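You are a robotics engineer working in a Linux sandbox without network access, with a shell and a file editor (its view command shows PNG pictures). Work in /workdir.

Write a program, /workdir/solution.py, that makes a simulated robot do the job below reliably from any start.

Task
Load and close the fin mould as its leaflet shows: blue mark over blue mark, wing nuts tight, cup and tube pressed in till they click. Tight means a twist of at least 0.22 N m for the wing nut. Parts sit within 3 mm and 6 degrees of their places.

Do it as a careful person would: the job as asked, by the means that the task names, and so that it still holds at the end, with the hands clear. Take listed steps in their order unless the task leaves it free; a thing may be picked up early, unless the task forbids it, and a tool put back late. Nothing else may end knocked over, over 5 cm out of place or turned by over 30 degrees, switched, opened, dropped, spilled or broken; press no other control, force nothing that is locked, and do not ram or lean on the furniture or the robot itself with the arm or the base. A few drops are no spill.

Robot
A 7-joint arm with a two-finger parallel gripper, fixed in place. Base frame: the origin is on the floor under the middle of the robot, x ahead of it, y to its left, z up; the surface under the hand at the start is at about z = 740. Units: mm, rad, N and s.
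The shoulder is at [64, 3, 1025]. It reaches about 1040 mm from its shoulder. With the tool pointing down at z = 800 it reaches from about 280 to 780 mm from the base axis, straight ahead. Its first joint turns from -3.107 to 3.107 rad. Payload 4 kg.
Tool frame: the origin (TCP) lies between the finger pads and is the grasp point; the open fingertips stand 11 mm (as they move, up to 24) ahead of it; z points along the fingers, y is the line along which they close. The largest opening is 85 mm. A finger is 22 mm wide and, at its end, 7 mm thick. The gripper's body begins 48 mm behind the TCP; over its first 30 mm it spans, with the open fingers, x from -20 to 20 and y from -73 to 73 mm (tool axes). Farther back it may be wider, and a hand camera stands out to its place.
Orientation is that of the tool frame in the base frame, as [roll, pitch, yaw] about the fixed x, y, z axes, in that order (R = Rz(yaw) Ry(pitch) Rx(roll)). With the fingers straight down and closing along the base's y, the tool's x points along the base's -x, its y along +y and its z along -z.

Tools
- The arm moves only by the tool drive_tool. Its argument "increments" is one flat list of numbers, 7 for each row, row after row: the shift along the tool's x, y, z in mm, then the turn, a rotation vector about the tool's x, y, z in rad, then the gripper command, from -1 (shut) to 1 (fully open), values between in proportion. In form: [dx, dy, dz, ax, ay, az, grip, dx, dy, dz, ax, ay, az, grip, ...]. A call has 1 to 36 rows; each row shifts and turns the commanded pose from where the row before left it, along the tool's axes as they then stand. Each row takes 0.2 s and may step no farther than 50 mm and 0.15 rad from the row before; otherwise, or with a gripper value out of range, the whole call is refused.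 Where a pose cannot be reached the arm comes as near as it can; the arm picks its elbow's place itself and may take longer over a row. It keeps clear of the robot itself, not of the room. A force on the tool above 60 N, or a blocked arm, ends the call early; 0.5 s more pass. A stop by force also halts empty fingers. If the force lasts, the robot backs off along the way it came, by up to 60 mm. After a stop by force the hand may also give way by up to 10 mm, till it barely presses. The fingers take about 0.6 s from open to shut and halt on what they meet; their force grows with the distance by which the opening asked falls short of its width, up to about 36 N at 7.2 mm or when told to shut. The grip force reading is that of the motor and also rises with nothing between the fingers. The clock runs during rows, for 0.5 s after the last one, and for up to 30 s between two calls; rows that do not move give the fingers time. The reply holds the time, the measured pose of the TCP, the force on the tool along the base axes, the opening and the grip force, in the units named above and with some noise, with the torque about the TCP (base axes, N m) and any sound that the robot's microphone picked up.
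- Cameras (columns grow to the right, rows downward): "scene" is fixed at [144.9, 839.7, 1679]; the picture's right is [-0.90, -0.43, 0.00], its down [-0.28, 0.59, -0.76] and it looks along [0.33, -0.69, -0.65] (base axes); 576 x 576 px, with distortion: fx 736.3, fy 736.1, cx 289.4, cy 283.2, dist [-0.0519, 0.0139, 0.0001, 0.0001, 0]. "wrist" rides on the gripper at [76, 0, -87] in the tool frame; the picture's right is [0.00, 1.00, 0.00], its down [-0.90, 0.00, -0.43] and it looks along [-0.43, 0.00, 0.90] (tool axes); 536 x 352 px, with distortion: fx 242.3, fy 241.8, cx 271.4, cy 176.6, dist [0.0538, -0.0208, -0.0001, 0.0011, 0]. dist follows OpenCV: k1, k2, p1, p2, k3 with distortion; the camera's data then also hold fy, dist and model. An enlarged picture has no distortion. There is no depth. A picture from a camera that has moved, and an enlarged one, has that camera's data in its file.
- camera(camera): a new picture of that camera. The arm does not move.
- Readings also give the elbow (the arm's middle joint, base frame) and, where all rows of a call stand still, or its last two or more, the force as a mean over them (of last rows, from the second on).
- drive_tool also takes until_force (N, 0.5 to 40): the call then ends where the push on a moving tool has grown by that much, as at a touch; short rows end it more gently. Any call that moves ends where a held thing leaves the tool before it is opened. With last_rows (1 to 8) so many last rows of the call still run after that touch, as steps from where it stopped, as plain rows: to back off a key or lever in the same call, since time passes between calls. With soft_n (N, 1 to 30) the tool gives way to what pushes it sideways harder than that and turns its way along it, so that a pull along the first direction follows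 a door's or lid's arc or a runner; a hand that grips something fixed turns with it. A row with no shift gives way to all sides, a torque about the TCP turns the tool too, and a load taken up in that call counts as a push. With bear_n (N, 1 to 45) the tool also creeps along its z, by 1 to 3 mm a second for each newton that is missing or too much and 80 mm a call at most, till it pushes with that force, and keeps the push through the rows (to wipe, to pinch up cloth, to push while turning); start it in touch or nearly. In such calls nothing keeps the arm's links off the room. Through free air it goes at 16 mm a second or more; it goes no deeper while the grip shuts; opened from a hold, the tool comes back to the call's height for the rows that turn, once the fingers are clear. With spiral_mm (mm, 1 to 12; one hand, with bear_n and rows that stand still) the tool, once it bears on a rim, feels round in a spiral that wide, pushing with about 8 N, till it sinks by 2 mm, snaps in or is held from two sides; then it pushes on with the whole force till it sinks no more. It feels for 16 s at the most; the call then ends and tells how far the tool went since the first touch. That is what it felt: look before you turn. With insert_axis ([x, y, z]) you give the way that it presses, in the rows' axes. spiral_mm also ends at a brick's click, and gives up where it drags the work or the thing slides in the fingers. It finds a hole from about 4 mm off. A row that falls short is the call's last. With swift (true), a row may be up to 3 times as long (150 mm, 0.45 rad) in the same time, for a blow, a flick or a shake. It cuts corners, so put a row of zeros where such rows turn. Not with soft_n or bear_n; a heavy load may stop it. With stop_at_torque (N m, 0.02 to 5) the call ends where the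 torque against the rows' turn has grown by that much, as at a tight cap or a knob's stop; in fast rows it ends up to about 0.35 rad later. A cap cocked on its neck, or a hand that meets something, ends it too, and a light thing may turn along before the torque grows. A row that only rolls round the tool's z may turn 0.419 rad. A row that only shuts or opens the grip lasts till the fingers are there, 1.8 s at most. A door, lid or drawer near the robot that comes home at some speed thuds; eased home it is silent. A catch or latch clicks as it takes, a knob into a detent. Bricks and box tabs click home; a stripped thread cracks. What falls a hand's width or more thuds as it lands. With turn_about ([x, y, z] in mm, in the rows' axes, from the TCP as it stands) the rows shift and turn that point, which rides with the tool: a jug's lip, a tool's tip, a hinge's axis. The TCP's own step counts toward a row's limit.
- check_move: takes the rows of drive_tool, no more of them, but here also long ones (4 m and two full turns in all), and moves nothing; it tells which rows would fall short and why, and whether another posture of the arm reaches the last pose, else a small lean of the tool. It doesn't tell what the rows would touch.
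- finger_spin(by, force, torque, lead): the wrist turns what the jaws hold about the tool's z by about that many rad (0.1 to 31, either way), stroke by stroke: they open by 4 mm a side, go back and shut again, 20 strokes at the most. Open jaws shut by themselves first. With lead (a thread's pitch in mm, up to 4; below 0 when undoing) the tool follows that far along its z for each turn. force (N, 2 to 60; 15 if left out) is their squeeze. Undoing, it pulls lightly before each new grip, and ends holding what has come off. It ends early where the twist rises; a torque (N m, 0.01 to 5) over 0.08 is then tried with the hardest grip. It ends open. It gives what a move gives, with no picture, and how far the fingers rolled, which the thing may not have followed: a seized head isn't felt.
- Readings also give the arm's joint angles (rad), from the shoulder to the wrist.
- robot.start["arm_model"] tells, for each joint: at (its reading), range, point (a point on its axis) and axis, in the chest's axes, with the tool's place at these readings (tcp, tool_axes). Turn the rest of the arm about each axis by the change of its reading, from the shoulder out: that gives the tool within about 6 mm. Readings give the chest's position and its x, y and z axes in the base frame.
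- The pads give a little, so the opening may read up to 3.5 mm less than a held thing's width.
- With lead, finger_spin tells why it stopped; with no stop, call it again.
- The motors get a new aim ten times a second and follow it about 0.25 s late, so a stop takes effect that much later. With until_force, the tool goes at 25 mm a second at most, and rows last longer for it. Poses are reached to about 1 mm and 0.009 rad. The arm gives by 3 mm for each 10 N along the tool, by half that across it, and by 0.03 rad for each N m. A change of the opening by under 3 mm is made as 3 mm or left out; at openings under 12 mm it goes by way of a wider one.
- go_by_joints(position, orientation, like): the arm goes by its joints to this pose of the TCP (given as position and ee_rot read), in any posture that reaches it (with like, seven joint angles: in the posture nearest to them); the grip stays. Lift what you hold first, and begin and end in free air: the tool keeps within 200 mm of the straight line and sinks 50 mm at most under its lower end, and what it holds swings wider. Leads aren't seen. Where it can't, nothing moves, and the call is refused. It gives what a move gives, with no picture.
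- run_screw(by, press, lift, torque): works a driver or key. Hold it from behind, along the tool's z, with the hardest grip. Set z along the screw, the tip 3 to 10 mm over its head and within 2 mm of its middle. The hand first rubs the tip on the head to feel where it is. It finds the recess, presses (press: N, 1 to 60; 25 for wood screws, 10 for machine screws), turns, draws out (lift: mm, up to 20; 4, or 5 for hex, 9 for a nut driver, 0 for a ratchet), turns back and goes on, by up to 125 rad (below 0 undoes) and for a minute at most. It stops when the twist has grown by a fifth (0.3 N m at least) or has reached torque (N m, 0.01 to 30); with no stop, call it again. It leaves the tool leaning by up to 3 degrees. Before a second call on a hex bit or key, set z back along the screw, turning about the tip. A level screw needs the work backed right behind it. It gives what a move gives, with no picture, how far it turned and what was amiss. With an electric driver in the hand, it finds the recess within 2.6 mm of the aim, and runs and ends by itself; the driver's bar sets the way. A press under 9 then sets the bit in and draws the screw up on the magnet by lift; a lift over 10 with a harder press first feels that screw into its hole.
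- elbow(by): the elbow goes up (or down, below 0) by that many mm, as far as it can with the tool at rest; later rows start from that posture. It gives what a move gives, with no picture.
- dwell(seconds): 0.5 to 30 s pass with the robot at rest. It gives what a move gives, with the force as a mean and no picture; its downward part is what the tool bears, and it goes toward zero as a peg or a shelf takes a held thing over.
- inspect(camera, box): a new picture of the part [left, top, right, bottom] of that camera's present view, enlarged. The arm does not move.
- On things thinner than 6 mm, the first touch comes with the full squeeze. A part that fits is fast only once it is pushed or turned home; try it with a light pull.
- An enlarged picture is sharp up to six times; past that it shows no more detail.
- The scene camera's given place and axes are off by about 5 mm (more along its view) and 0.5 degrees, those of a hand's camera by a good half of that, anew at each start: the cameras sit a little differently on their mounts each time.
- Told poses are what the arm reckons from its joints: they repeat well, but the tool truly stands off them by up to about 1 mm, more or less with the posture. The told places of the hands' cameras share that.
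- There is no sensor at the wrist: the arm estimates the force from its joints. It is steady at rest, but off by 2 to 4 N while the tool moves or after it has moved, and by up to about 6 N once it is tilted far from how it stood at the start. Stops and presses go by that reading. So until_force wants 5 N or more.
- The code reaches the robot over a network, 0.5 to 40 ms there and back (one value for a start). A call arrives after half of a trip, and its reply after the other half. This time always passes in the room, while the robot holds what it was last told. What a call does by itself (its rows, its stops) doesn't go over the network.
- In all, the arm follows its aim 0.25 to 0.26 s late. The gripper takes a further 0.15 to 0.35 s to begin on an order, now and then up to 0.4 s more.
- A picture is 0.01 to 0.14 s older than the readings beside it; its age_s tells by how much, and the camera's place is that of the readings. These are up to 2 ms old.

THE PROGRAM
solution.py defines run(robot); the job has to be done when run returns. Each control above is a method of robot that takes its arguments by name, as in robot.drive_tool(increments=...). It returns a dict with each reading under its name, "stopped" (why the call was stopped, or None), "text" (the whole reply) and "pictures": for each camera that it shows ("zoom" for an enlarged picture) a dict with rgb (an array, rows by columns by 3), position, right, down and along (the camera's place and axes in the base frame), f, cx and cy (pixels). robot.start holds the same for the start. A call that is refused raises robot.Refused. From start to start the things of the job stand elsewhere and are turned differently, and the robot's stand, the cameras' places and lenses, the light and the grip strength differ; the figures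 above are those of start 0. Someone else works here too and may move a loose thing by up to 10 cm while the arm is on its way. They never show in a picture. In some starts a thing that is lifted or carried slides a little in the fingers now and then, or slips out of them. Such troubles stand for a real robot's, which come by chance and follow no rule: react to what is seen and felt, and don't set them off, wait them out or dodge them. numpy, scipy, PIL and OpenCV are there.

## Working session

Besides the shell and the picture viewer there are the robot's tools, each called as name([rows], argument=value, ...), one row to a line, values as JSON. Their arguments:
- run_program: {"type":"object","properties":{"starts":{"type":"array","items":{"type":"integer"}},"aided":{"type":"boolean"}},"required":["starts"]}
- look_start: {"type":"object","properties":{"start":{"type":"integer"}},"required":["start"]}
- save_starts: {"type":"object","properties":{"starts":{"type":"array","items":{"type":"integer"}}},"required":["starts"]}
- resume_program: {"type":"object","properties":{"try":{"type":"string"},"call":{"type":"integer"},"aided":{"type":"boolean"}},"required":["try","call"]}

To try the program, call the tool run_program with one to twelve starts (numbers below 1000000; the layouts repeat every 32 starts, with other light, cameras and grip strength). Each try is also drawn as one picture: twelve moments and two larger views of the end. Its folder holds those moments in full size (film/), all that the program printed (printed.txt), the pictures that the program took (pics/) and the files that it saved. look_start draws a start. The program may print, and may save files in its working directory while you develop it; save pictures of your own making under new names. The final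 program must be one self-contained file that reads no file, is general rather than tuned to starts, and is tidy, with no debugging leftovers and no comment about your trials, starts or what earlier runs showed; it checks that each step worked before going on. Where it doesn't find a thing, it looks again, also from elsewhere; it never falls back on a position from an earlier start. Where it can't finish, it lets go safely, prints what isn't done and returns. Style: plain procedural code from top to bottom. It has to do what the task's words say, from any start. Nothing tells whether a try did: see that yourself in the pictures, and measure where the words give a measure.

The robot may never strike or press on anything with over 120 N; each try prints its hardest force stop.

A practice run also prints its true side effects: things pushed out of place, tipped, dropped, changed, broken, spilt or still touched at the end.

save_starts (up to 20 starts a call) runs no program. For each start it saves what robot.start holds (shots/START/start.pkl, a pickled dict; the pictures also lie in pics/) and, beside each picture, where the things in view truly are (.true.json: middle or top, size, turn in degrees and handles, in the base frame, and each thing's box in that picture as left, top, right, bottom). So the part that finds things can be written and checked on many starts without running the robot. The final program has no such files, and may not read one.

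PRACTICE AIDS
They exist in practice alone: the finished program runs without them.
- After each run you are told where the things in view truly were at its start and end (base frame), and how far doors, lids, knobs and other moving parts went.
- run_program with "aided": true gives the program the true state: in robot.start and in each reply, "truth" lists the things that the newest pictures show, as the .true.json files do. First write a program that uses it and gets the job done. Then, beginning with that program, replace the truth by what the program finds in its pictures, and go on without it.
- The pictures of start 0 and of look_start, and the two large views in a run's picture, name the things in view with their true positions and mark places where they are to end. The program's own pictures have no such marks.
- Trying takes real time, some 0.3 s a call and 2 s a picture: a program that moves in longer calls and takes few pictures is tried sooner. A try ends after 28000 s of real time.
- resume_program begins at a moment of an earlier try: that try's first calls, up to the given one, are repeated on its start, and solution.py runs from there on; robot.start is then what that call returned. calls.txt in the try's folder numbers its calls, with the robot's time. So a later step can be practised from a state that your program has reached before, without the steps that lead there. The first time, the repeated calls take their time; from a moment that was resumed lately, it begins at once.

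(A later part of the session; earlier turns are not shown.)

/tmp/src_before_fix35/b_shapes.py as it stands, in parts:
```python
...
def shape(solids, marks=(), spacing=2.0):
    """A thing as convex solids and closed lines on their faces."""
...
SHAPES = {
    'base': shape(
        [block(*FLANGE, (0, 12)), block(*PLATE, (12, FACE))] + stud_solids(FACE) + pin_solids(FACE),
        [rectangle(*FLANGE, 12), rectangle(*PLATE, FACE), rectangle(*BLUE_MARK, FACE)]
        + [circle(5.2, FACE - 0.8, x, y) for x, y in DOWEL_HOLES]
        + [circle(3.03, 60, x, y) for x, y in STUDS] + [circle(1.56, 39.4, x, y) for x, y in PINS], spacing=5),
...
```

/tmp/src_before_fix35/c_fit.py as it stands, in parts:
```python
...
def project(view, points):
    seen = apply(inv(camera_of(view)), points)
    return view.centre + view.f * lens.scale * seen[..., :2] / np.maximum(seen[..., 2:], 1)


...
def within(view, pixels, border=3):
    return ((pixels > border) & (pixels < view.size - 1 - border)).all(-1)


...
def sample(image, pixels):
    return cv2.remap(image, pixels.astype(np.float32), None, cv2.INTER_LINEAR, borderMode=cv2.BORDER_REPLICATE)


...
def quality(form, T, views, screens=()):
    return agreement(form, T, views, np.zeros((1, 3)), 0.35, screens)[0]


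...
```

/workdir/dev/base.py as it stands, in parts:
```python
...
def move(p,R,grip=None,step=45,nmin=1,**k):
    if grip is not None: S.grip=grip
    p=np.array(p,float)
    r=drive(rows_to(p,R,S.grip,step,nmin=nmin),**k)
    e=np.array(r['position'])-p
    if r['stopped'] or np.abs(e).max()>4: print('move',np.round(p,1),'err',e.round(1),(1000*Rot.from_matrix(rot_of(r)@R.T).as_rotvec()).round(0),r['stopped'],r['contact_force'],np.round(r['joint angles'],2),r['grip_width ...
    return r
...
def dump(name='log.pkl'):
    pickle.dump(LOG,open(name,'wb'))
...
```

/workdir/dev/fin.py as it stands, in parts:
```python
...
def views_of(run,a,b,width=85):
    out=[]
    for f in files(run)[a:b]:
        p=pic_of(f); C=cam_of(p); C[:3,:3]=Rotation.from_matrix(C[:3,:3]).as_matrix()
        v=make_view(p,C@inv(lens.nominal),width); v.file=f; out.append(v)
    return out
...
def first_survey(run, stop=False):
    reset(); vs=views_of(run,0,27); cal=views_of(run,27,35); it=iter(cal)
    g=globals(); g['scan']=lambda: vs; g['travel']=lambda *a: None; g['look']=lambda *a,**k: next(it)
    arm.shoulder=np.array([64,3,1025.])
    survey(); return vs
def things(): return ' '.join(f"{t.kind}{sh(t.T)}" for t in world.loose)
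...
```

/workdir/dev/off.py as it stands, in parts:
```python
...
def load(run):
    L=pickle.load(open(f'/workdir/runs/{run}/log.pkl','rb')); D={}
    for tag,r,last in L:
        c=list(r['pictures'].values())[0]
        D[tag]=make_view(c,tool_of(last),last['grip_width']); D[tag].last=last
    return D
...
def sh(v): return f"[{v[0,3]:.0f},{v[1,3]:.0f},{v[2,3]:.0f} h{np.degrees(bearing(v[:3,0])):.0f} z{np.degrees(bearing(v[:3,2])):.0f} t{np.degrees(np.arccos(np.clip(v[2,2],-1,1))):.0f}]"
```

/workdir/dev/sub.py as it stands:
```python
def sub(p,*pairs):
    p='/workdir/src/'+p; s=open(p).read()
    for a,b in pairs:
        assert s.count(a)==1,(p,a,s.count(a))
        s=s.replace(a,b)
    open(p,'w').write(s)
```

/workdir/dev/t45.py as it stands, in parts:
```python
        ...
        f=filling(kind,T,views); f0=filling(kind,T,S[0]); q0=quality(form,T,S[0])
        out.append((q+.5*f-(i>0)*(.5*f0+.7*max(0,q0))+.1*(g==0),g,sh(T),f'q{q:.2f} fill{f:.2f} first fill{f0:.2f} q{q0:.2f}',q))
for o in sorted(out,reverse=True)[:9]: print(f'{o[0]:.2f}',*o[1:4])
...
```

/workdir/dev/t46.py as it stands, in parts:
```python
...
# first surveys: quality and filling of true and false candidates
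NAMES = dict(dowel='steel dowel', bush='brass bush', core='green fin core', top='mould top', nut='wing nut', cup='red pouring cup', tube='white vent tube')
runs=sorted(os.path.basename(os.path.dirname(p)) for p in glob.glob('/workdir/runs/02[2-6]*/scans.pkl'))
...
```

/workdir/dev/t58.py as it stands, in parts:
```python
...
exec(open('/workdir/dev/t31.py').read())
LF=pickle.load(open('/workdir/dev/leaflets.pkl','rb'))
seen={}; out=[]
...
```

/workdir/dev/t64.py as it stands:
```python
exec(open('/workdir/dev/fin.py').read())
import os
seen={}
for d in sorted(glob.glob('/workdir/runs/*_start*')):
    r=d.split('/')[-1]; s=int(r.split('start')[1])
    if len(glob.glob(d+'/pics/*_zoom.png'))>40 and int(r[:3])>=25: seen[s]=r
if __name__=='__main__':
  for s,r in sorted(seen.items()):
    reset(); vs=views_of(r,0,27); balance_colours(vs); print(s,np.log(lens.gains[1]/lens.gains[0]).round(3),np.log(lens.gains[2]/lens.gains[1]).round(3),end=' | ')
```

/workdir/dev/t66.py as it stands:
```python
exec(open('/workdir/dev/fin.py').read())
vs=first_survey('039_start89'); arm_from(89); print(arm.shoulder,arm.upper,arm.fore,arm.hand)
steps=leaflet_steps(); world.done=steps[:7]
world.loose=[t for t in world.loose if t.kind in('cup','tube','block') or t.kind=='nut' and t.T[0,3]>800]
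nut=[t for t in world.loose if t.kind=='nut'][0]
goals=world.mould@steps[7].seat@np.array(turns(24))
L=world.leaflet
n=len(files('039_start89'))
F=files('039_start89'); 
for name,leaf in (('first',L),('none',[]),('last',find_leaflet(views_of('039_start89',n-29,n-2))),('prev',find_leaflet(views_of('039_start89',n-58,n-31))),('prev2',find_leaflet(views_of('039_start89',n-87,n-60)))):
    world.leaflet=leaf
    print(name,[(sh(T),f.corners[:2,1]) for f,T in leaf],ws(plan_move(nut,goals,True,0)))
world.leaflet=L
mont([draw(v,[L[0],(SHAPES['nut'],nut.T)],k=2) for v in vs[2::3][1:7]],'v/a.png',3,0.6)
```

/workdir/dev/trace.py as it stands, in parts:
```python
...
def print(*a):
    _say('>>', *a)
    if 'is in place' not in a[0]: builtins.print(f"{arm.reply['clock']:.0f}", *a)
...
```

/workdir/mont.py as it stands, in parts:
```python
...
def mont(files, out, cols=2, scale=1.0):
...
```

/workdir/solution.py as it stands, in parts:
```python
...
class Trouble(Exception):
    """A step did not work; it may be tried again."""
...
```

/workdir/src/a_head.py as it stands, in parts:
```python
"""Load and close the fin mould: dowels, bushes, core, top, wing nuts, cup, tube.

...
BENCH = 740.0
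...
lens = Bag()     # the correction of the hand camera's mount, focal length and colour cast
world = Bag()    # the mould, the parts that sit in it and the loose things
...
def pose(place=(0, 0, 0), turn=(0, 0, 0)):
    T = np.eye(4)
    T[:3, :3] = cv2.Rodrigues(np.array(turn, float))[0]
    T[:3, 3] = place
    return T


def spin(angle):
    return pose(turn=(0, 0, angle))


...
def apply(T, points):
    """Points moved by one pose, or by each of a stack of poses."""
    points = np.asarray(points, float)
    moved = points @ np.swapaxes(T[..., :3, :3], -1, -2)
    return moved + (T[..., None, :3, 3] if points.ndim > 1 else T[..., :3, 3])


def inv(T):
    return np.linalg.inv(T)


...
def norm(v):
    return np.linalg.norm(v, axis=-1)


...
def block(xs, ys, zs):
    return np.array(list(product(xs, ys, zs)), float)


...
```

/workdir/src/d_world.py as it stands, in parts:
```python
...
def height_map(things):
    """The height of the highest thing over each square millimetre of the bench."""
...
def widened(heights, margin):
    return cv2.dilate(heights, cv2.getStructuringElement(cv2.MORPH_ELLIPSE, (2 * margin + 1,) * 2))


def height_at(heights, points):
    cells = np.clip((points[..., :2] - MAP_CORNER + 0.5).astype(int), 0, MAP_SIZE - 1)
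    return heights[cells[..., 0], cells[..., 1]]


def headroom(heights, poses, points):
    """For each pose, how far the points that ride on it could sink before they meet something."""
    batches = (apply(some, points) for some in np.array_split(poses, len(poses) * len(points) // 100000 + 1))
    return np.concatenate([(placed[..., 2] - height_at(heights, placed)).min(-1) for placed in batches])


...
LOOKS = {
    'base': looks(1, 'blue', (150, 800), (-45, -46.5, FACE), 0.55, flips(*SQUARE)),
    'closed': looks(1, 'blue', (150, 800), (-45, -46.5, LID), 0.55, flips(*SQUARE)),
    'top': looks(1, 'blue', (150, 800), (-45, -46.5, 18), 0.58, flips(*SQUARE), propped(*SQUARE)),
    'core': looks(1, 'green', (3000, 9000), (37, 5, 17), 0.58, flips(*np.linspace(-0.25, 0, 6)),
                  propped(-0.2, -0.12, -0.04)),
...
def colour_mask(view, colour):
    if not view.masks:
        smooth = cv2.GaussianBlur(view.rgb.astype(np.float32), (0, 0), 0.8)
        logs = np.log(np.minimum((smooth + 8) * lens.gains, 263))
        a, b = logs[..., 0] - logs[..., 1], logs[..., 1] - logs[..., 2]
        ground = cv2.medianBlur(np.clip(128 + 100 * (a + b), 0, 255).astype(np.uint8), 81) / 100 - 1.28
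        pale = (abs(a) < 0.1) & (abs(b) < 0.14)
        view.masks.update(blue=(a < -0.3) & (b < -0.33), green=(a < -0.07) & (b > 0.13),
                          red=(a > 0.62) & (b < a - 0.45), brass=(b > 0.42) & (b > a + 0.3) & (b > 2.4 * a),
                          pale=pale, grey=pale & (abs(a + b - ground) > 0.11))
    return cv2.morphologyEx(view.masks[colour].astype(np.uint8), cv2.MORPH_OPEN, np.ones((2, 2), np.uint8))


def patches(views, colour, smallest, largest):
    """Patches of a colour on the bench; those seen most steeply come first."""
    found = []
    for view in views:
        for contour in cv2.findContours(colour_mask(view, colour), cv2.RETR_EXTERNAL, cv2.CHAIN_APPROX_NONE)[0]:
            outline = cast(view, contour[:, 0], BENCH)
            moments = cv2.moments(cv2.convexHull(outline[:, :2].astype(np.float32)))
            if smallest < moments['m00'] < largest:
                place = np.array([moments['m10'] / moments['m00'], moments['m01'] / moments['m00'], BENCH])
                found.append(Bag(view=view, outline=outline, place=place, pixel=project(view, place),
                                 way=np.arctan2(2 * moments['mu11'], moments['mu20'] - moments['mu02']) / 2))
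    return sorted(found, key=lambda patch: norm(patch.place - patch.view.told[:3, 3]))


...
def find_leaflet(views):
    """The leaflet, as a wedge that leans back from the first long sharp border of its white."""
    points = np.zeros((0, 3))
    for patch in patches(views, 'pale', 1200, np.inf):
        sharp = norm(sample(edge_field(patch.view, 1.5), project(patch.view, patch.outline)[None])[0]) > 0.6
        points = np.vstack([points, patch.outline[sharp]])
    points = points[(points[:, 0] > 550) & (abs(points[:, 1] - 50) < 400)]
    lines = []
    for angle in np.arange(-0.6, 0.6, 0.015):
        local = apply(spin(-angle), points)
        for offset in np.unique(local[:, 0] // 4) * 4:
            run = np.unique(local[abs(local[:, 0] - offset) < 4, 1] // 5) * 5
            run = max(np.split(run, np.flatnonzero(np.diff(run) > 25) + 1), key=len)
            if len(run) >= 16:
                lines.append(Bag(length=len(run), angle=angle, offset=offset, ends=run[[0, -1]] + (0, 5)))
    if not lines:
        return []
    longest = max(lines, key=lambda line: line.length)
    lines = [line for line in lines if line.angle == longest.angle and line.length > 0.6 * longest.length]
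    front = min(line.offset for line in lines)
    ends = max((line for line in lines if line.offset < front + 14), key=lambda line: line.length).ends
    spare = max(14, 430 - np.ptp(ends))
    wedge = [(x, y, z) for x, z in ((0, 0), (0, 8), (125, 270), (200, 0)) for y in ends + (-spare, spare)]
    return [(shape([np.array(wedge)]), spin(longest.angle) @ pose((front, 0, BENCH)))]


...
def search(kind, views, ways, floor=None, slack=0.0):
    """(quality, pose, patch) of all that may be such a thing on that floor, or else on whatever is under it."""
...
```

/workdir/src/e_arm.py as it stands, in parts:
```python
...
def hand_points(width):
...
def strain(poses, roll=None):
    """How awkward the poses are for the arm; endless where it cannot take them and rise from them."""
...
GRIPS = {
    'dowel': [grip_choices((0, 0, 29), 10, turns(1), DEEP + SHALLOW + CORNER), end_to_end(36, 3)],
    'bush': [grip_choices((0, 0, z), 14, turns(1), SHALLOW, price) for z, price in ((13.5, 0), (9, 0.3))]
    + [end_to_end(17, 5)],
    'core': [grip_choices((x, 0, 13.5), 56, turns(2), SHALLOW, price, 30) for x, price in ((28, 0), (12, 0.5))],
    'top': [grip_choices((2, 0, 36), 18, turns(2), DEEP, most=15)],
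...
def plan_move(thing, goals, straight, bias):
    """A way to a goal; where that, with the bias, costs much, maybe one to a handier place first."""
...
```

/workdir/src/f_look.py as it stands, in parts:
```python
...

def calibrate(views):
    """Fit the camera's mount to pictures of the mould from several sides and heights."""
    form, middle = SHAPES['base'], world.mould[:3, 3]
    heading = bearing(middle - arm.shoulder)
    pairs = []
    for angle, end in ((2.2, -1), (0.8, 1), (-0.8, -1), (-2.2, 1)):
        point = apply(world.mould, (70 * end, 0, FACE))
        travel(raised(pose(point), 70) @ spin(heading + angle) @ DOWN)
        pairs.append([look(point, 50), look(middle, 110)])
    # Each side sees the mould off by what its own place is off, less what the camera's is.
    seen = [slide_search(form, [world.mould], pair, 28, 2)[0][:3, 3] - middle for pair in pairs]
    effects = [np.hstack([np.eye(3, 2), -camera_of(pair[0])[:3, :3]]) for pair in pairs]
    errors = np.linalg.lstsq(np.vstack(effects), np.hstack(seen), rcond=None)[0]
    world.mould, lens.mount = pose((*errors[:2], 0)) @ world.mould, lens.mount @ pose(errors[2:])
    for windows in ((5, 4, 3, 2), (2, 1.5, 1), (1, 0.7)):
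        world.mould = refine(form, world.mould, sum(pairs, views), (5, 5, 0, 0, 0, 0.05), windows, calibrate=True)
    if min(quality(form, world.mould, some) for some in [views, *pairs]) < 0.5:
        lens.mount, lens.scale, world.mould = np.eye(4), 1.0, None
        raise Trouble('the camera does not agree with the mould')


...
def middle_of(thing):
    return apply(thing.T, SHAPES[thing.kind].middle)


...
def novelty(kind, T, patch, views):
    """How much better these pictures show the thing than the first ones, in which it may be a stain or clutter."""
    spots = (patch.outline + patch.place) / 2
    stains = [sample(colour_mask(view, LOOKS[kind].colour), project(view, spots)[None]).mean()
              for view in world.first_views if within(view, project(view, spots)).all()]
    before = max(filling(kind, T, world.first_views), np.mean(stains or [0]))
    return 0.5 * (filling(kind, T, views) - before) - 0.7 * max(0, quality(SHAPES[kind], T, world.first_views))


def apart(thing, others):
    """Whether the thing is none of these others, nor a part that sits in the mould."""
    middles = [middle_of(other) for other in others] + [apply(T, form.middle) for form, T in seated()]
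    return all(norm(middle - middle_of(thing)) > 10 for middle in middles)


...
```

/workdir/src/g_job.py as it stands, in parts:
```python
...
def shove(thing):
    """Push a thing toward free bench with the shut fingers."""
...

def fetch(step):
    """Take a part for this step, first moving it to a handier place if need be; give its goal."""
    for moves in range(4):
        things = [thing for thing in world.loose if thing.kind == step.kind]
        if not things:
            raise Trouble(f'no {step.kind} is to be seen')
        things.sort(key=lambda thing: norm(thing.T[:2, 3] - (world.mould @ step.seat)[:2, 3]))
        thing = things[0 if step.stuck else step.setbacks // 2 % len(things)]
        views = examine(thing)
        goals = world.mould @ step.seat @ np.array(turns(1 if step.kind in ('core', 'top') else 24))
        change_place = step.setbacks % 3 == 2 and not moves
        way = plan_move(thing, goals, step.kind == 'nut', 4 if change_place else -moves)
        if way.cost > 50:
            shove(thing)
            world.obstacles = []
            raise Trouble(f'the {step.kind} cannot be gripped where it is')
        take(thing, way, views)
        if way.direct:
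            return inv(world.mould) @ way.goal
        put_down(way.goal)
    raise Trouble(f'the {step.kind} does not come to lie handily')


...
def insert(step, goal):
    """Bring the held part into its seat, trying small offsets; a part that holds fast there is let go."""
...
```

```bash
cd /workdir && python3 - <<'E'
exec(open('/workdir/dev/sub.py').read())
sub('d_world.py',("""    spare = max(14, 430 - np.ptp(ends))
    wedge = [(x, y, z) for x, z in ((0, 0), (0, 8), (125, 270), (200, 0)) for y in ends + (-spare, spare)]
    return [(shape([np.array(wedge)]), spin(longest.angle) @ pose((front, 0, BENCH)))]
""","""    T, sides = spin(longest.angle) @ pose((front, 0, BENCH)), []
    for end, side in zip(ends, (-1, 1)):
        beyond = apply(T, block(np.arange(0, 21, 4), end + side * np.arange(10, 31, 4), [0]))
        bare = max(shares_of('wood', beyond, views), default=0) > 0.9
        sides.append(end + side * (8 if bare else max(14, 430 - np.ptp(ends))))
    return [(shape([np.array([(x, y, z) for x, z in ((0, 0), (0, 8), (125, 270), (200, 0)) for y in sides])]), T)]
"""),
("""def patches(views""","""def shares_of(colour, spots, views):
    \"\"\"For each picture that shows all the spots, the share of them that have this colour.\"\"\"
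    return [sample(colour_mask(view, colour), project(view, spots)[None]).mean()
            for view in views if within(view, project(view, spots)).all()]


def patches(views"""),
("""pale=pale, grey=pale & (abs(a + b - ground) > 0.11))""","""pale=pale, grey=pale & (abs(a + b - ground) > 0.11),
                          wood=(abs(a - 0.13) < 0.06) & (abs(b - 0.25) < 0.1))"""))
sub('f_look.py',("""    spots = (patch.outline + patch.place) / 2
    stains = [sample(colour_mask(view, LOOKS[kind].colour), project(view, spots)[None]).mean()
              for view in world.first_views if within(view, project(view, spots)).all()]
""","""    stains = shares_of(LOOKS[kind].colour, (patch.outline + patch.place) / 2, world.first_views)
"""),
("""        calibrate(views)
        world.loose = []
""","""        calibrate(views)
        world.leaflet, world.loose = find_leaflet(views), []
"""))
import pickle
LF=pickle.load(open('dev/leaflets.pkl','rb'))
for s,(x,y,a) in {20:(914,208,-86),21:(1010,29,-94),22:(944,77,-90),24:(921,-45,-91),25:(973,186,-94),27:(895,38,-88),28:(966,165,-88),29:(879,176,-96),30:(889,115,-82),31:(911,0,-88)}.items():
    LF.setdefault(s,dict(centre=[x,y,873.],yaw=a))
pickle.dump(LF,open('dev/leaflets.pkl','wb')); print(sorted(LF))
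E
cat > dev/t67.py <<'E'
import sys; args=sys.argv[1:]
exec(open('/workdir/dev/t64.py').read().split("if __name__")[0])
cv2.setNumThreads(1)
LF=pickle.load(open('/workdir/dev/leaflets.pkl','rb'))
NAMES = dict(dowel='steel dowel', bush='brass bush', core='green fin core', top='mould top', nut='wing nut', cup='red pouring cup', tube='white vent tube')
def truths(s):
    out=[]
    for f in glob.glob('/workdir/shots/*/pics/*.true.json'):
        if int(f.split('/')[3])%32==s%32:
            d=json.load(open(f)); out+=d if isinstance(d,list) else d['things']
    return out
todo=[(s,r) for s,r in sorted(seen.items(),reverse=True) if len(args)<3 or str(s) in args[2:]][int(args[0])::int(args[1])]
for s,r in todo:
    t0=time.time()
    try: vs=first_survey(r)
    except Exception as e: print(s,r,'FAIL',repr(e),flush=True); continue
    cal=views_of(r,27,35); q=min(quality(SHAPES['base'],world.mould,cal[i:i+2]) for i in (0,2,4,6))
    miss=[k for k in NAMES for _ in range(LOOKS[k].count-sum(t.kind==k for t in world.loose))]+['block']*all(t.kind!='block' for t in world.loose)
    TT=truths(s); odd=[]
    for t in world.loose:
        if t.kind in NAMES:
            d=min([norm(np.array(x['centre'][:2])-middle_of(t)[:2]) for x in TT if x['name']==NAMES[t.kind]],default=-1)
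            if d>5: odd.append(f'{t.kind}{middle_of(t)[:2].round()}:{d:.0f}')
    lf=''
    if s%32 in LF and world.leaflet:
        t=LF[s%32]; F=pose((*t['centre'][:2],BENCH))@spin(np.radians(t['yaw']+90)); true=apply(F,[(-96.5,-210,0),(-96.5,210,0)])
        form,T=world.leaflet[0]; loc=apply(inv(T),true); lf=f"x{true[:,0].max():.0f} ends{((form.corners[:2,1]-loc[:,1])*(-1,1)).round().astype(int)} front{loc[:,0].round().astype(int)}"
    print(s,f'q{q:.2f}',lens.mount[:3,3].round(1),'MISS'*bool(miss),*miss,'ODD'*bool(odd),*odd,lf or len(world.leaflet),flush=True)
E
export OMP_NUM_THREADS=1 OPENBLAS_NUM_THREADS=1; (timeout 560 python3 dev/t67.py 0 2 > /tmp/r0.txt 2>&1 & timeout 560 python3 dev/t67.py 1 2 > /tmp/r1.txt 2>&1; wait); sort -n /tmp/r0.txt /tmp/r1.txt
```

```text
[3, 4, 5, 7, 8, 10, 11, 12, 13, 14, 15, 16, 17, 18, 20, 21, 22, 24, 25, 26, 27, 28, 29, 30, 31]
0 q0.80 [-1.6 -2.3  3.1]   1
1 q0.80 [-0.2  2.   1.9]   1
2 q0.81 [ 0.4  1.4 -1.8]   1
3 q0.83 [-2.4 -1.3  0.2]   x766 ends[16 10] front[-3 -1]
4 q0.81 [3.6 0.3 3.1]   x800 ends[17 14] front[-2  0]
5 q0.84 [ 2.2 -2.4  1.8]   x819 ends[16 16] front[-4  2]
6 q0.79 [ 0.7  2.4 -0.6]   1
7 q0.81 [ 0.3 -0.3 -0.7]   x801 ends[19 12] front[-3 -2]
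8 q0.85 [-0.3  1.7  0.1]   x795 ends[20 11] front[-7 -5]
9 q0.83 [ 3.  -1.5 -3.3]   1
10 q0.77 [ 2.  -1.3  5.1]   x797 ends[16 10] front[-2 -3]
11 q0.81 [ 1.2  0.7 -0.7]   x775 ends[14 12] front[ 2 -5]
12 q0.81 [ 0.1 -2.4 -5.6]   x832 ends[24  8] front[-3 -4]
13 q0.82 [-1.  -2.8  6.5]   x708 ends[19  7] front[ 1 -2]
14 q0.79 [-1.9  2.6 -4.1]   x757 ends[17  9] front[ 1 -6]
15 q0.84 [-0.6  1.5 -1.1]   x855 ends[15 11] front[-6  2]
16 q0.84 [-1.2 -3.   0.9]   x834 ends[14 12] front[-3 -8]
17 q0.83 [-2.2  2.   1.5]   x884 ends[12  9] front[-4 -3]
18 q0.80 [ 2.   2.1 -0.7]   x872 ends[15 11] front[ 0 -7]
19 q0.80 [-3.  -0.4  2.1]   1
20 q0.83 [-1.7  1.8  0.9]   x832 ends[15 11] front[-2 -6]
21 q0.80 [-1.4  0.3  3.7]   x928 ends[184  61] front[-2 -5]
22 q0.83 [ 1.5 -0.2  1.3]   x848 ends[15 11] front[-5 -4]
23 q0.83 [ 0.3 -1.3  0.4]   1
24 q0.80 [ 2.2  2.7 -1. ]   x828 ends[12 14] front[-3 -2]
25 q0.81 [-1.2 -3.   0.9]   x891 ends[15  3] front[-3 -5]
26 q0.80 [-2.8  1.   5.4]   x823 ends[17 14] front[1 0]
27 q0.86 [-0.2 -1.3 -5.8]   x806 ends[16 10] front[ 3 -5]
28 q0.81 [ 2.   1.1 11.3]   x877 ends[13 13] front[-5 -7]
29 q0.81 [-2.   0.8  2.7]   x805 ends[15 11] front[-1 -1]
30 q0.79 [ 0.  -0.9 -7.6]   x823 ends[14 12] front[ 0 -8]
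31 q0.83 [1.8 2.8 3.7]   x822 ends[18 13] front[-5  0]
32 q0.77 [-0.5  2.4  1.2]   1
33 q0.81 [-0.8  0.4  0.8]   1
35 q0.81 [-0.6  1.   2. ]   x766 ends[21 10] front[-3 -1]
36 q0.83 [-0.9 -1.1  0.5]   x800 ends[13 13] front[ 2 -2]
37 q0.83 [-1.4 -2.3  1.7]   x819 ends[18 14] front[ 0 -1]
38 q0.80 [-0.1 -0.1 -1.9]   1
39 q0.81 [ 1.9  1.7 -3. ]   x801 ends[16 10] front[ 0 -5]
40 q0.85 [ 0.1 -2.  -1.2]   x795 ends[20 11] front[-7 -5]
41 q0.83 [-1.2 -0.3 -3.2]   1
42 q0.82 [-0.4  0.1  6.2]   x797 ends[13 13] front[ 1 -6]
43 q0.83 [ 0.7 -0.7  1.7]   x775 ends[14 12] front[ 2 -5]
44 q0.83 [-1.8  2.9  3.2]   x832 ends[24  8] front[-3 -4]
45 q0.80 [ 1.  -1.1  2.1]   x708 ends[19  7] front[ 1 -2]
46 q0.82 [ 1.6 -3.3  1.6]   x757 ends[16 10] front[ 0 -1]
47 q0.83 [ 1.2 -0.2  3.7]   x855 ends[14 12] front[ 0 -4]
51 q0.78 [ 1.6 -0.9  6.5] MISS dowel  1
52 q0.84 [-0.3  1.1 -0.3]   x832 ends[12 14] front[-7 -4]
55 q0.82 [-0.6  0.8  4.9]   1
57 q0.81 [ 0.  -2.4 -0.4]   x891 ends[10 17] front[-3 -5]
59 q0.83 [ 1.9 -1.4 -2.1]   x806 ends[14 12] front[-4 -6]
60 q0.81 [-0.5 -1.3  2.8]   x877 ends[13 13] front[-1 -3]
63 q0.79 [-1.3 -0.3  8. ]   x822 ends[20  6] front[-1 -3]
66 q0.81 [0.9 2.5 0.9]   1
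67 q0.80 [1.5 1.  2.9]   x766 ends[17  9] front[-3 -8]
68 q0.80 [ 0.8 -0.9 -4. ]   x800 ends[17 14] front[-2  0]
69 q0.81 [ 2.2  1.7 -0.4]   x819 ends[21 16] front[-8 -2]
70 q0.79 [ 1.1 -1.4  1.2]   1
72 q0.81 [ 2.4  1.5 -3.2]   x795 ends[20 11] front[-7 -5]
74 q0.84 [-1.8  0.8  2.8]   x797 ends[13 13] front[ 1 -6]
75 q0.81 [ 2.1 -3.7  1.5]   x775 ends[19  7] front[ 2 -5]
77 q0.80 [ 3.5 -2.1  4.6]   x708 ends[18  8] front[-3  1]
79 q0.84 [-1.9 -0.3  0.3]   x855 ends[12  9] front[-5 -3]
80 q0.84 [0.5 2.  0.4]   x834 ends[14 12] front[-3 -8]
82 q0.81 [1.1 1.1 5.5]   x872 ends[15 11] front[ 0 -7]
84 q0.79 [-0.1 -0.6  2.7]  ODD dowel[ 539. -255.]:396 x832 ends[12 14] front[ 3 -7]
85 q0.83 [ 2.1 -1.  10.2]   x928 ends[174  66] front[-2 -5]
86 q0.83 [1.7 0.6 7.8]   x848 ends[17  9] front[-7  0]
87 q0.80 [0.7 4.8 2. ]   1
88 q0.82 [1.6 3.3 0.7]   x828 ends[15 11] front[-7  0]
89 q0.82 [ 1.8 -1.1 11.4]   x891 ends[12  6] front[-6 -2]
90 039_start90 FAIL Trouble('the camera does not agree with the mould')
91 q0.85 [-1.3 -0.5  0. ]   x806 ends[16 10] front[ 3 -5]
92 q0.81 [ 1.1 -0.1  6.8]   x877 ends[15 11] front[-6 -2]
93 q0.79 [-2.5  2.3  1.6]   x805 ends[17 10] front[ 2 -4]
94 q0.79 [-0.3  2.5  0.2]   x823 ends[17 14] front[-3 -5]
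95 q0.81 [ 3.2 -3.4  0.7]   x822 ends[15 11] front[-1 -3]
```

```bash
cd /workdir && sed -i "s/^mont.*//" dev/t66.py && python3 dev/t66.py; cat > dev/t68.py <<'E'
exec(open('/workdir/dev/fin.py').read())
ims=[]
for r,spots in (('039_start84',[(764,74),(539,-257)]),('032_start51',None)):
    vs=first_survey(r); print(r,things())
    if spots is None:
        import json
        TT=[]
        for f in glob.glob('/workdir/shots/*/pics/*.true.json'):
            if int(f.split('/')[3])%32==19:
                d=json.load(open(f)); TT+=d if isinstance(d,list) else d['things']
        spots=list({tuple(t['centre'][:2]) for t in TT if t['name']=='steel dowel'}); print(spots)
    world.loose=[t for t in world.loose if t.kind not in('dowel',)]
    fits=search('dowel',vs,LOOKS['dowel'].rests[0],BENCH); print([(round(float(q),2),sh(T)) for q,T,p in fits])
    for x,y in spots:
        P=np.array([x,y,770.]); k=0
        for v in sorted(vs,key=lambda v:norm(v.told[:3,3]-P)):
            u=project(v,P)
            if within(v,u,35) and k<3:
                k+=1; i,j=u.astype(int); m=colour_mask(v,'grey')[j-35:j+35,i-35:i+35]
                c=np.ascontiguousarray(v.rgb[j-35:j+35,i-35:i+35,::-1]); ims+= [c,np.dstack([m*255]*3)]
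                u=project(v,(x,y,776.)).astype(int); px=v.rgb[u[1]-1:u[1]+2,u[0]-1:u[0]+2].mean((0,1)); l=np.log(np.minimum((px+8)*lens.gains,263)); print((x,y),px,l[0]-l[1],l[1]-l[2])
        ims+=[np.zeros((70,70,3),np.uint8)]*(6-2*k)
mont(ims,'v/a.png',6,3)
E
python3 dev/t68.py
```

```text
[  60.1   -0.1 1024.9] 420.8480961106988 314.4025604221441 309.50059773771034
first [('[866,-52,740 h-3 z0 t0]', array([ 22., 460.]))] NOWAY
none [] c4.18 w15 o29 pick[879,-78,771 h-31 z-31 t150] place[640,-256,771 h-90 z-90 t150] direct=False
last [('[853,-77,740 h-5 z0 t0]', array([ 52., 490.]))] NOWAY
prev [('[857,-77,740 h-5 z0 t0]', array([ 52., 490.]))] NOWAY
prev2 [('[848,-115,740 h-8 z0 t0]', array([-225.,  540.]))] NOWAY
039_start84 top[437,382,740 h-82 z26 t0] core[483,-186,740 h97 z57 t0] cup[733,-202,757 h-56 z-77 t90] tube[636,-149,750 h-4 z-169 t0] block[630,-130,740 h-74 z-169 t0] nut[353,8,740 h113 z34 t0] nut[360,-120,740 h151 z74 t0] bush[538,-256,740 h-69 z45 t0] bush[715,73,740 h0 z174 t0] dowel[539,-255,740 h-38 z-147 t0] dowel[386,110,740 h9 z-118 t0]
[(0.26, '[524,-419,740 h-23 z4 t0]'), (0.33, '[540,541,740 h-83 z-91 t0]'), (0.25, '[520,-188,740 h-81 z-1 t0]'), (0.32, '[549,-331,740 h89 z13 t0]'), (0.57, '[539,-255,740 h-38 z-147 t0]'), (0.26, '[524,-418,740 h-80 z4 t0]'), (0.27, '[524,-419,740 h-88 z-6 t0]'), (0.56, '[386,110,740 h9 z-118 t0]'), (0.3, '[549,-331,740 h90 z-8 t0]'), (0.53, '[764,75,740 h-44 z10 t0]')]
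(764, 74) [163.444 150.222 139.778] 0.01461059197118697 0.0059928066799832536
(764, 74) [168.667 154.889 145.667] 0.01554824434762736 -0.004015513294299389
(539, -257) [31.    18.111 10.667] 0.335552540901654 0.2733234706647618
(539, -257) [184.444 165.222 101.333] 0.039584051644551366 0.397875907929385
032_start51 top[656,43,740 h85 z149 t0] core[466,-202,740 h-158 z166 t0] cup[522,-180,756 h-94 z-39 t88] tube[604,-299,750 h-30 z170 t0] block[604,-278,740 h-90 z-179 t0] nut[658,-379,740 h81 z-165 t0] nut[488,-398,740 h45 z43 t0] bush[361,-313,740 h40 z66 t0] bush[443,-98,740 h-59 z-93 t0] dowel[645,-241,740 h-51 z136 t0]
[(646.0, -240.0), (306.0, -328.0)]
[(0.31, '[574,-283,740 h49 z110 t0]'), (0.61, '[645,-241,740 h-51 z136 t0]'), (0.29, '[615,-445,740 h-16 z-105 t0]'), (0.28, '[573,-269,740 h21 z-13 t0]'), (0.38, '[490,-396,740 h70 z-54 t0]'), (0.43, '[305,-328,740 h82 z-29 t0]')]
(646.0, -240.0) [158.778 155.333 143.333] -0.008186618081982289 -0.014180757818659906
(646.0, -240.0) [170.444 166.111 155.444] -0.0044721177919759825 -0.027268429127400573
(306.0, -328.0) [254.556 254.222 249.889] -0.0016913323270761893 0.0
```

View /workdir/v/a.png

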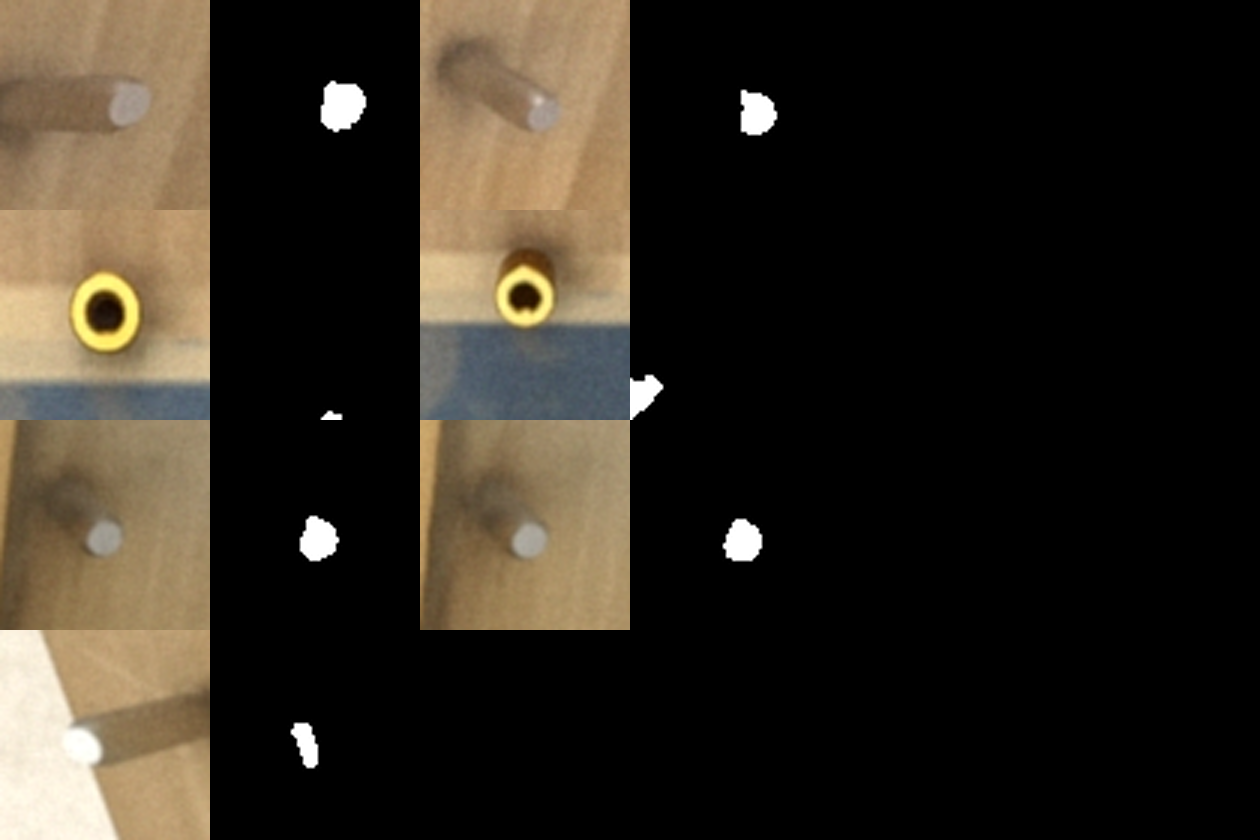

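```bash
cd /workdir && python3 - <<'E'
exec(open('/workdir/dev/sub.py').read())
sub('f_look.py',("return all(norm(middle - middle_of(thing)) > 10 for middle in middles)","return all(norm((middle - middle_of(thing)) * (1, 1, 0.6)) > 10 for middle in middles)"))
E
cat >> dev/t66.py <<'E'
world.leaflet=[]; w=plan_move(nut,goals,True,0); world.leaflet=L
print(sh(nut.T))
H=widened(height_map(L),2)
for grips in GRIPS['nut']:
    P=nut.T@grips.poses; c=strain(P); ok=np.isfinite(c)
    for T,cc in zip(P[ok],c[ok]):
        pts=np.vstack([hand_points(grips.width),hand_points(grips.width+3)]); Q=apply(T,pts); d=Q[:,2]-height_at(H,Q); k=d.argmin()
        own=headroom(nut.here[0][0],T[None],pts)[0]
        if own>0.9: print(grips.width,sh(T),round(cc,2),'room',d[k].round(1),pts[k].round(),Q[k].round(),'n',(d<0.9).sum())
E
python3 dev/t66.py | tail -40
```

```text
[  60.1   -0.1 1024.9] 420.8480961106988 314.4025604221441 309.50059773771034
first [('[866,-52,740 h-3 z0 t0]', array([ 22., 460.]))] NOWAY
none [] c4.18 w15 o29 pick[879,-78,771 h-31 z-31 t150] place[640,-256,771 h-90 z-90 t150] direct=False
last [('[853,-77,740 h-5 z0 t0]', array([ 52., 490.]))] NOWAY
prev [('[857,-77,740 h-5 z0 t0]', array([ 52., 490.]))] NOWAY
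prev2 [('[848,-115,740 h-8 z0 t0]', array([-225.,  540.]))] NOWAY
[882,-80,740 h-31 z90 t0]
15 [881,-79,772 h-31 z-31 t157] 0.86 room -24.6 [ 20. -64. -48.] [914. -24. 824.] n 11
15 [879,-78,771 h-31 z-31 t150] 0.5 room -5.9 [ 20. -64. -48.] [905. -19. 823.] n 4
15 [876,-76,771 h-31 z-31 t142] 1.07 room -6.7 [-10. -41. -13.] [883. -33. 775.] n 3
15 [874,-75,769 h-31 z-31 t135] 1.7 room -5.7 [-10. -41. -13.] [880. -31. 772.] n 4
15 [871,-74,768 h-31 z-31 t127] 2.23 room -5.9 [  0. -41. -13.] [883. -33. 776.] n 5
15 [874,-75,769 h149 z-31 t135] 1.82 room -5.7 [ 10.  41. -13.] [880. -31. 772.] n 4
15 [876,-76,771 h149 z-31 t142] 1.27 room -6.7 [ 10.  41. -13.] [883. -33. 775.] n 3
15 [879,-78,771 h149 z-31 t150] 0.82 room -5.9 [-20.  64. -48.] [905. -19. 823.] n 4
15 [881,-79,772 h149 z-31 t157] 1.27 room -24.6 [-20.  64. -48.] [914. -24. 824.] n 11
```

```bash
cd /workdir && python3 - <<'E'
exec(open('/workdir/dev/sub.py').read())
sub('d_world.py',("(8 if bare else","(5 if bare else"),("(125, 270), (200, 0)) for y in sides","(130, 270), (200, 0)) for y in sides"))
sub('g_job.py',("""def fetch(step):""","""def find_way(thing, *wishes):
    \"\"\"Plan the thing's move. The leaflet is known only roughly; its margin is given up if there is no other way.\"\"\"
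    leaflet = world.leaflet
    for retreat in (0, 15):
        world.leaflet = [(form, T @ pose((retreat, 0, 0))) for form, T in leaflet]
        way = plan_move(thing, *wishes)
        world.leaflet = leaflet
        if way.cost < 50:
            return way
    shove(thing)
    world.obstacles = []
    raise Trouble(f'the {thing.kind} cannot be gripped where it is')


def fetch(step):"""),
("""        way = plan_move(thing, goals, step.kind == 'nut', 4 if change_place else -moves)
        if way.cost > 50:
            shove(thing)
            world.obstacles = []
            raise Trouble(f'the {step.kind} cannot be gripped where it is')
""","""        way = find_way(thing, goals, step.kind == 'nut', 4 if change_place else -moves)
"""))
E
sed -i 's/ws(plan_move(nut,goals,True,0)))$/ws(plan_move(nut,goals,True,0)),ws(find_way(nut,goals,True,0)) if name!="prev2" else "")/' dev/t66.py; python3 dev/t66.py | head -6 | cut -c1-260; ./build.sh; awk 'length>120' solution.py
```

```text
[  60.1   -0.1 1024.9] 420.8480961106988 314.4025604221441 309.50059773771034
first [('[866,-52,740 h-3 z0 t0]', array([ 25., 460.]))] c7.61 w15 o18 pick[876,-76,771 h-31 z-31 t142] place[642,-253,771 h-105 z-105 t142] direct=False c7.61 w15 o18 pick[876,-76,771 h-31 z-31 t142] place[642,-253,771 h-105 z-105 t142] direct=False
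none [] c4.18 w15 o29 pick[879,-78,771 h-31 z-31 t150] place[640,-256,771 h-90 z-90 t150] direct=False c4.18 w15 o29 pick[879,-78,771 h-31 z-31 t150] place[640,-256,771 h-90 z-90 t150] direct=False
last [('[853,-77,740 h-5 z0 t0]', array([ 55., 490.]))] NOWAY c5.28 w15 o29 pick[879,-78,771 h-31 z-31 t150] place[640,-256,771 h-90 z-90 t150] direct=False
prev [('[857,-77,740 h-5 z0 t0]', array([ 55., 490.]))] c8.56 w15 o18 pick[874,-75,769 h-31 z-31 t135] place[645,-252,769 h-120 z-120 t135] direct=False c8.56 w15 o18 pick[874,-75,769 h-31 z-31 t135] place[645,-252,769 h-120 z-120 t135] direct=False
prev2 [('[848,-115,740 h-8 z0 t0]', array([-225.,  540.]))] NOWAY 
1730 solution.py
```

save_starts(starts=[120,121,122,123,124,125,126,127,128,129,130,131,132,133,134,135,136,137,138,139])

```text
shots/120: start.pkl, pics/000_scene.true.json, pics/000_wrist.true.json
shots/121: start.pkl, pics/000_scene.true.json, pics/000_wrist.true.json
shots/122: start.pkl, pics/000_scene.true.json, pics/000_wrist.true.json
shots/123: start.pkl, pics/000_scene.true.json, pics/000_wrist.true.json
shots/124: start.pkl, pics/000_scene.true.json, pics/000_wrist.true.json
shots/125: start.pkl, pics/000_scene.true.json, pics/000_wrist.true.json
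shots/126: start.pkl, pics/000_scene.true.json, pics/000_wrist.true.json
shots/127: start.pkl, pics/000_scene.true.json, pics/000_wrist.true.json
shots/128: start.pkl, pics/000_scene.true.json, pics/000_wrist.true.json
shots/129: start.pkl, pics/000_scene.true.json, pics/000_wrist.true.json
shots/130: start.pkl, pics/000_scene.true.json, pics/000_wrist.true.json
shots/131: start.pkl, pics/000_scene.true.json, pics/000_wrist.true.json
shots/132: start.pkl, pics/000_scene.true.json, pics/000_wrist.true.json
shots/133: start.pkl, pics/000_scene.true.json, pics/000_wrist.true.json
shots/134: start.pkl, pics/000_scene.true.json, pics/000_wrist.true.json
shots/135: start.pkl, pics/000_scene.true.json, pics/000_wrist.true.json
shots/136: start.pkl, pics/000_scene.true.json, pics/000_wrist.true.json
shots/137: start.pkl, pics/000_scene.true.json, pics/000_wrist.true.json
shots/138: start.pkl, pics/000_scene.true.json, pics/000_wrist.true.json
shots/139: start.pkl, pics/000_scene.true.json, pics/000_wrist.true.json
```

save_starts(starts=[140,141,142,143,144,145,146,147,148,149,150,151,152,153,154,155,156,157,158,159])

```text
shots/140: start.pkl, pics/000_scene.true.json, pics/000_wrist.true.json
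shots/141: start.pkl, pics/000_scene.true.json, pics/000_wrist.true.json
shots/142: start.pkl, pics/000_scene.true.json, pics/000_wrist.true.json
shots/143: start.pkl, pics/000_scene.true.json, pics/000_wrist.true.json
shots/144: start.pkl, pics/000_scene.true.json, pics/000_wrist.true.json
shots/145: start.pkl, pics/000_scene.true.json, pics/000_wrist.true.json
shots/146: start.pkl, pics/000_scene.true.json, pics/000_wrist.true.json
shots/147: start.pkl, pics/000_scene.true.json, pics/000_wrist.true.json
shots/148: start.pkl, pics/000_scene.true.json, pics/000_wrist.true.json
shots/149: start.pkl, pics/000_scene.true.json, pics/000_wrist.true.json
shots/150: start.pkl, pics/000_scene.true.json, pics/000_wrist.true.json
shots/151: start.pkl, pics/000_scene.true.json, pics/000_wrist.true.json
shots/152: start.pkl, pics/000_scene.true.json, pics/000_wrist.true.json
shots/153: start.pkl, pics/000_scene.true.json, pics/000_wrist.true.json
shots/154: start.pkl, pics/000_scene.true.json, pics/000_wrist.true.json
shots/155: start.pkl, pics/000_scene.true.json, pics/000_wrist.true.json
shots/156: start.pkl, pics/000_scene.true.json, pics/000_wrist.true.json
shots/157: start.pkl, pics/000_scene.true.json, pics/000_wrist.true.json
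shots/158: start.pkl, pics/000_scene.true.json, pics/000_wrist.true.json
shots/159: start.pkl, pics/000_scene.true.json, pics/000_wrist.true.json
```

save_starts(starts=[160,161,162,163,164,165,166,167,168,169,170,171,172,173,174,175,176,177,178,179])

```text
shots/160: start.pkl, pics/000_scene.true.json, pics/000_wrist.true.json
shots/161: start.pkl, pics/000_scene.true.json, pics/000_wrist.true.json
shots/162: start.pkl, pics/000_scene.true.json, pics/000_wrist.true.json
shots/163: start.pkl, pics/000_scene.true.json, pics/000_wrist.true.json
shots/164: start.pkl, pics/000_scene.true.json, pics/000_wrist.true.json
shots/165: start.pkl, pics/000_scene.true.json, pics/000_wrist.true.json
shots/166: start.pkl, pics/000_scene.true.json, pics/000_wrist.true.json
shots/167: start.pkl, pics/000_scene.true.json, pics/000_wrist.true.json
shots/168: start.pkl, pics/000_scene.true.json, pics/000_wrist.true.json
shots/169: start.pkl, pics/000_scene.true.json, pics/000_wrist.true.json
shots/170: start.pkl, pics/000_scene.true.json, pics/000_wrist.true.json
shots/171: start.pkl, pics/000_scene.true.json, pics/000_wrist.true.json
shots/172: start.pkl, pics/000_scene.true.json, pics/000_wrist.true.json
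shots/173: start.pkl, pics/000_scene.true.json, pics/000_wrist.true.json
shots/174: start.pkl, pics/000_scene.true.json, pics/000_wrist.true.json
shots/175: start.pkl, pics/000_scene.true.json, pics/000_wrist.true.json
shots/176: start.pkl, pics/000_scene.true.json, pics/000_wrist.true.json
shots/177: start.pkl, pics/000_scene.true.json, pics/000_wrist.true.json
shots/178: start.pkl, pics/000_scene.true.json, pics/000_wrist.true.json
shots/179: start.pkl, pics/000_scene.true.json, pics/000_wrist.true.json
```

```bash
cd /workdir && cat > dev/t69.py <<'E'
import glob, cv2, numpy as np, sys
sys.path.insert(0,'/workdir'); from mont import mont
R=[]
for d in glob.glob('shots/*')+glob.glob('runs/039_*'):
    s=int(d.split('/')[1].split('start')[-1]); im=cv2.imread(d+'/pics/000_wrist.png')[:,:,::-1].astype(np.float32)
    sm=cv2.GaussianBlur(im,(0,0),1); l=np.log(sm+8); a,b=l[...,0]-l[...,1],l[...,1]-l[...,2]
    k=(a>0.0)&(a<0.36)&(b>0.1)&(b<0.47)&(b>a+0.04)&(sm[...,0]>70)&(sm[...,0]<250)
    wa,wb=np.median(a[k]),np.median(b[k]); k=(abs(a-wa)<0.05)&(abs(b-wb)<0.07)
    g=im.mean(-1); hp=im-cv2.GaussianBlur(im,(0,0),1.2); grain=np.median(abs(hp[...,0]-hp[...,2])[k])*1.48; lum=np.median(abs(hp.mean(-1))[k])*1.48
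    gs=np.hypot(cv2.Sobel(g,-1,1,0,ksize=1),cv2.Sobel(g,-1,0,1,ksize=1)); g2=cv2.GaussianBlur(g,(0,0),2); gb=np.hypot(cv2.Sobel(g2,-1,1,0,ksize=1),cv2.Sobel(g2,-1,0,1,ksize=1))
    e=gb>np.quantile(gb,0.99); sharp=np.quantile(gs[e],0.9)/np.quantile(gb[e],0.9)
    R.append((s,wa,wb,np.median(g[k]),grain,lum,sharp))
R=np.array(sorted({r[0]:r for r in R}.values())); pick=[]
for i,n in enumerate(['a','b','light','grain','lum','sharp'],1):
    o=R[R[:,i].argsort()]; print(n,'low',[(int(r[0]),round(float(r[i]),2)) for r in o[:5]],'median',np.median(o[:,i]).round(2),'high',[(int(r[0]),round(float(r[i]),2)) for r in o[::-1][:5]])
    pick+=[int(o[0,0]),int(o[-1,0])]
print(len(R),pick)
mont([(glob.glob(f'shots/{s}/pics/000_wrist.png')+glob.glob(f'runs/039_start{s}/pics/000_wrist.png'))[0] for s in pick],'v/a.png',4,0.8)
E
python3 dev/t69.py
```

```text
a low [(1, 0.08), (175, 0.08), (173, 0.08), (112, 0.09), (128, 0.09)] median 0.14 high [(90, 0.29), (162, 0.26), (111, 0.21), (95, 0.21), (91, 0.2)]
b low [(100, 0.15), (173, 0.17), (172, 0.18), (3, 0.18), (118, 0.19)] median 0.26 high [(90, 0.37), (162, 0.34), (111, 0.33), (149, 0.33), (138, 0.32)]
light low [(129, 112.0), (115, 124.0), (138, 126.33), (179, 130.0), (160, 130.67)] median 152.0 high [(154, 210.0), (110, 199.0), (92, 190.33), (151, 181.33), (93, 178.67)]
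grain low [(179, 0.57), (88, 0.58), (112, 0.59), (134, 0.6), (176, 0.6)] median 0.84 high [(149, 1.83), (84, 1.47), (6, 1.43), (93, 1.42), (147, 1.4)]
lum low [(107, 1.23), (88, 1.25), (163, 1.3), (9, 1.35), (164, 1.35)] median 2.18 high [(172, 3.44), (140, 3.02), (137, 2.95), (110, 2.95), (16, 2.9)]
sharp low [(88, 1.71), (1, 1.74), (9, 1.76), (121, 1.78), (107, 1.84)] median 2.36 high [(137, 3.42), (138, 3.23), (86, 3.2), (110, 3.14), (117, 3.12)]
114 [1, 90, 100, 90, 129, 154, 179, 149, 107, 172, 88, 137]
```

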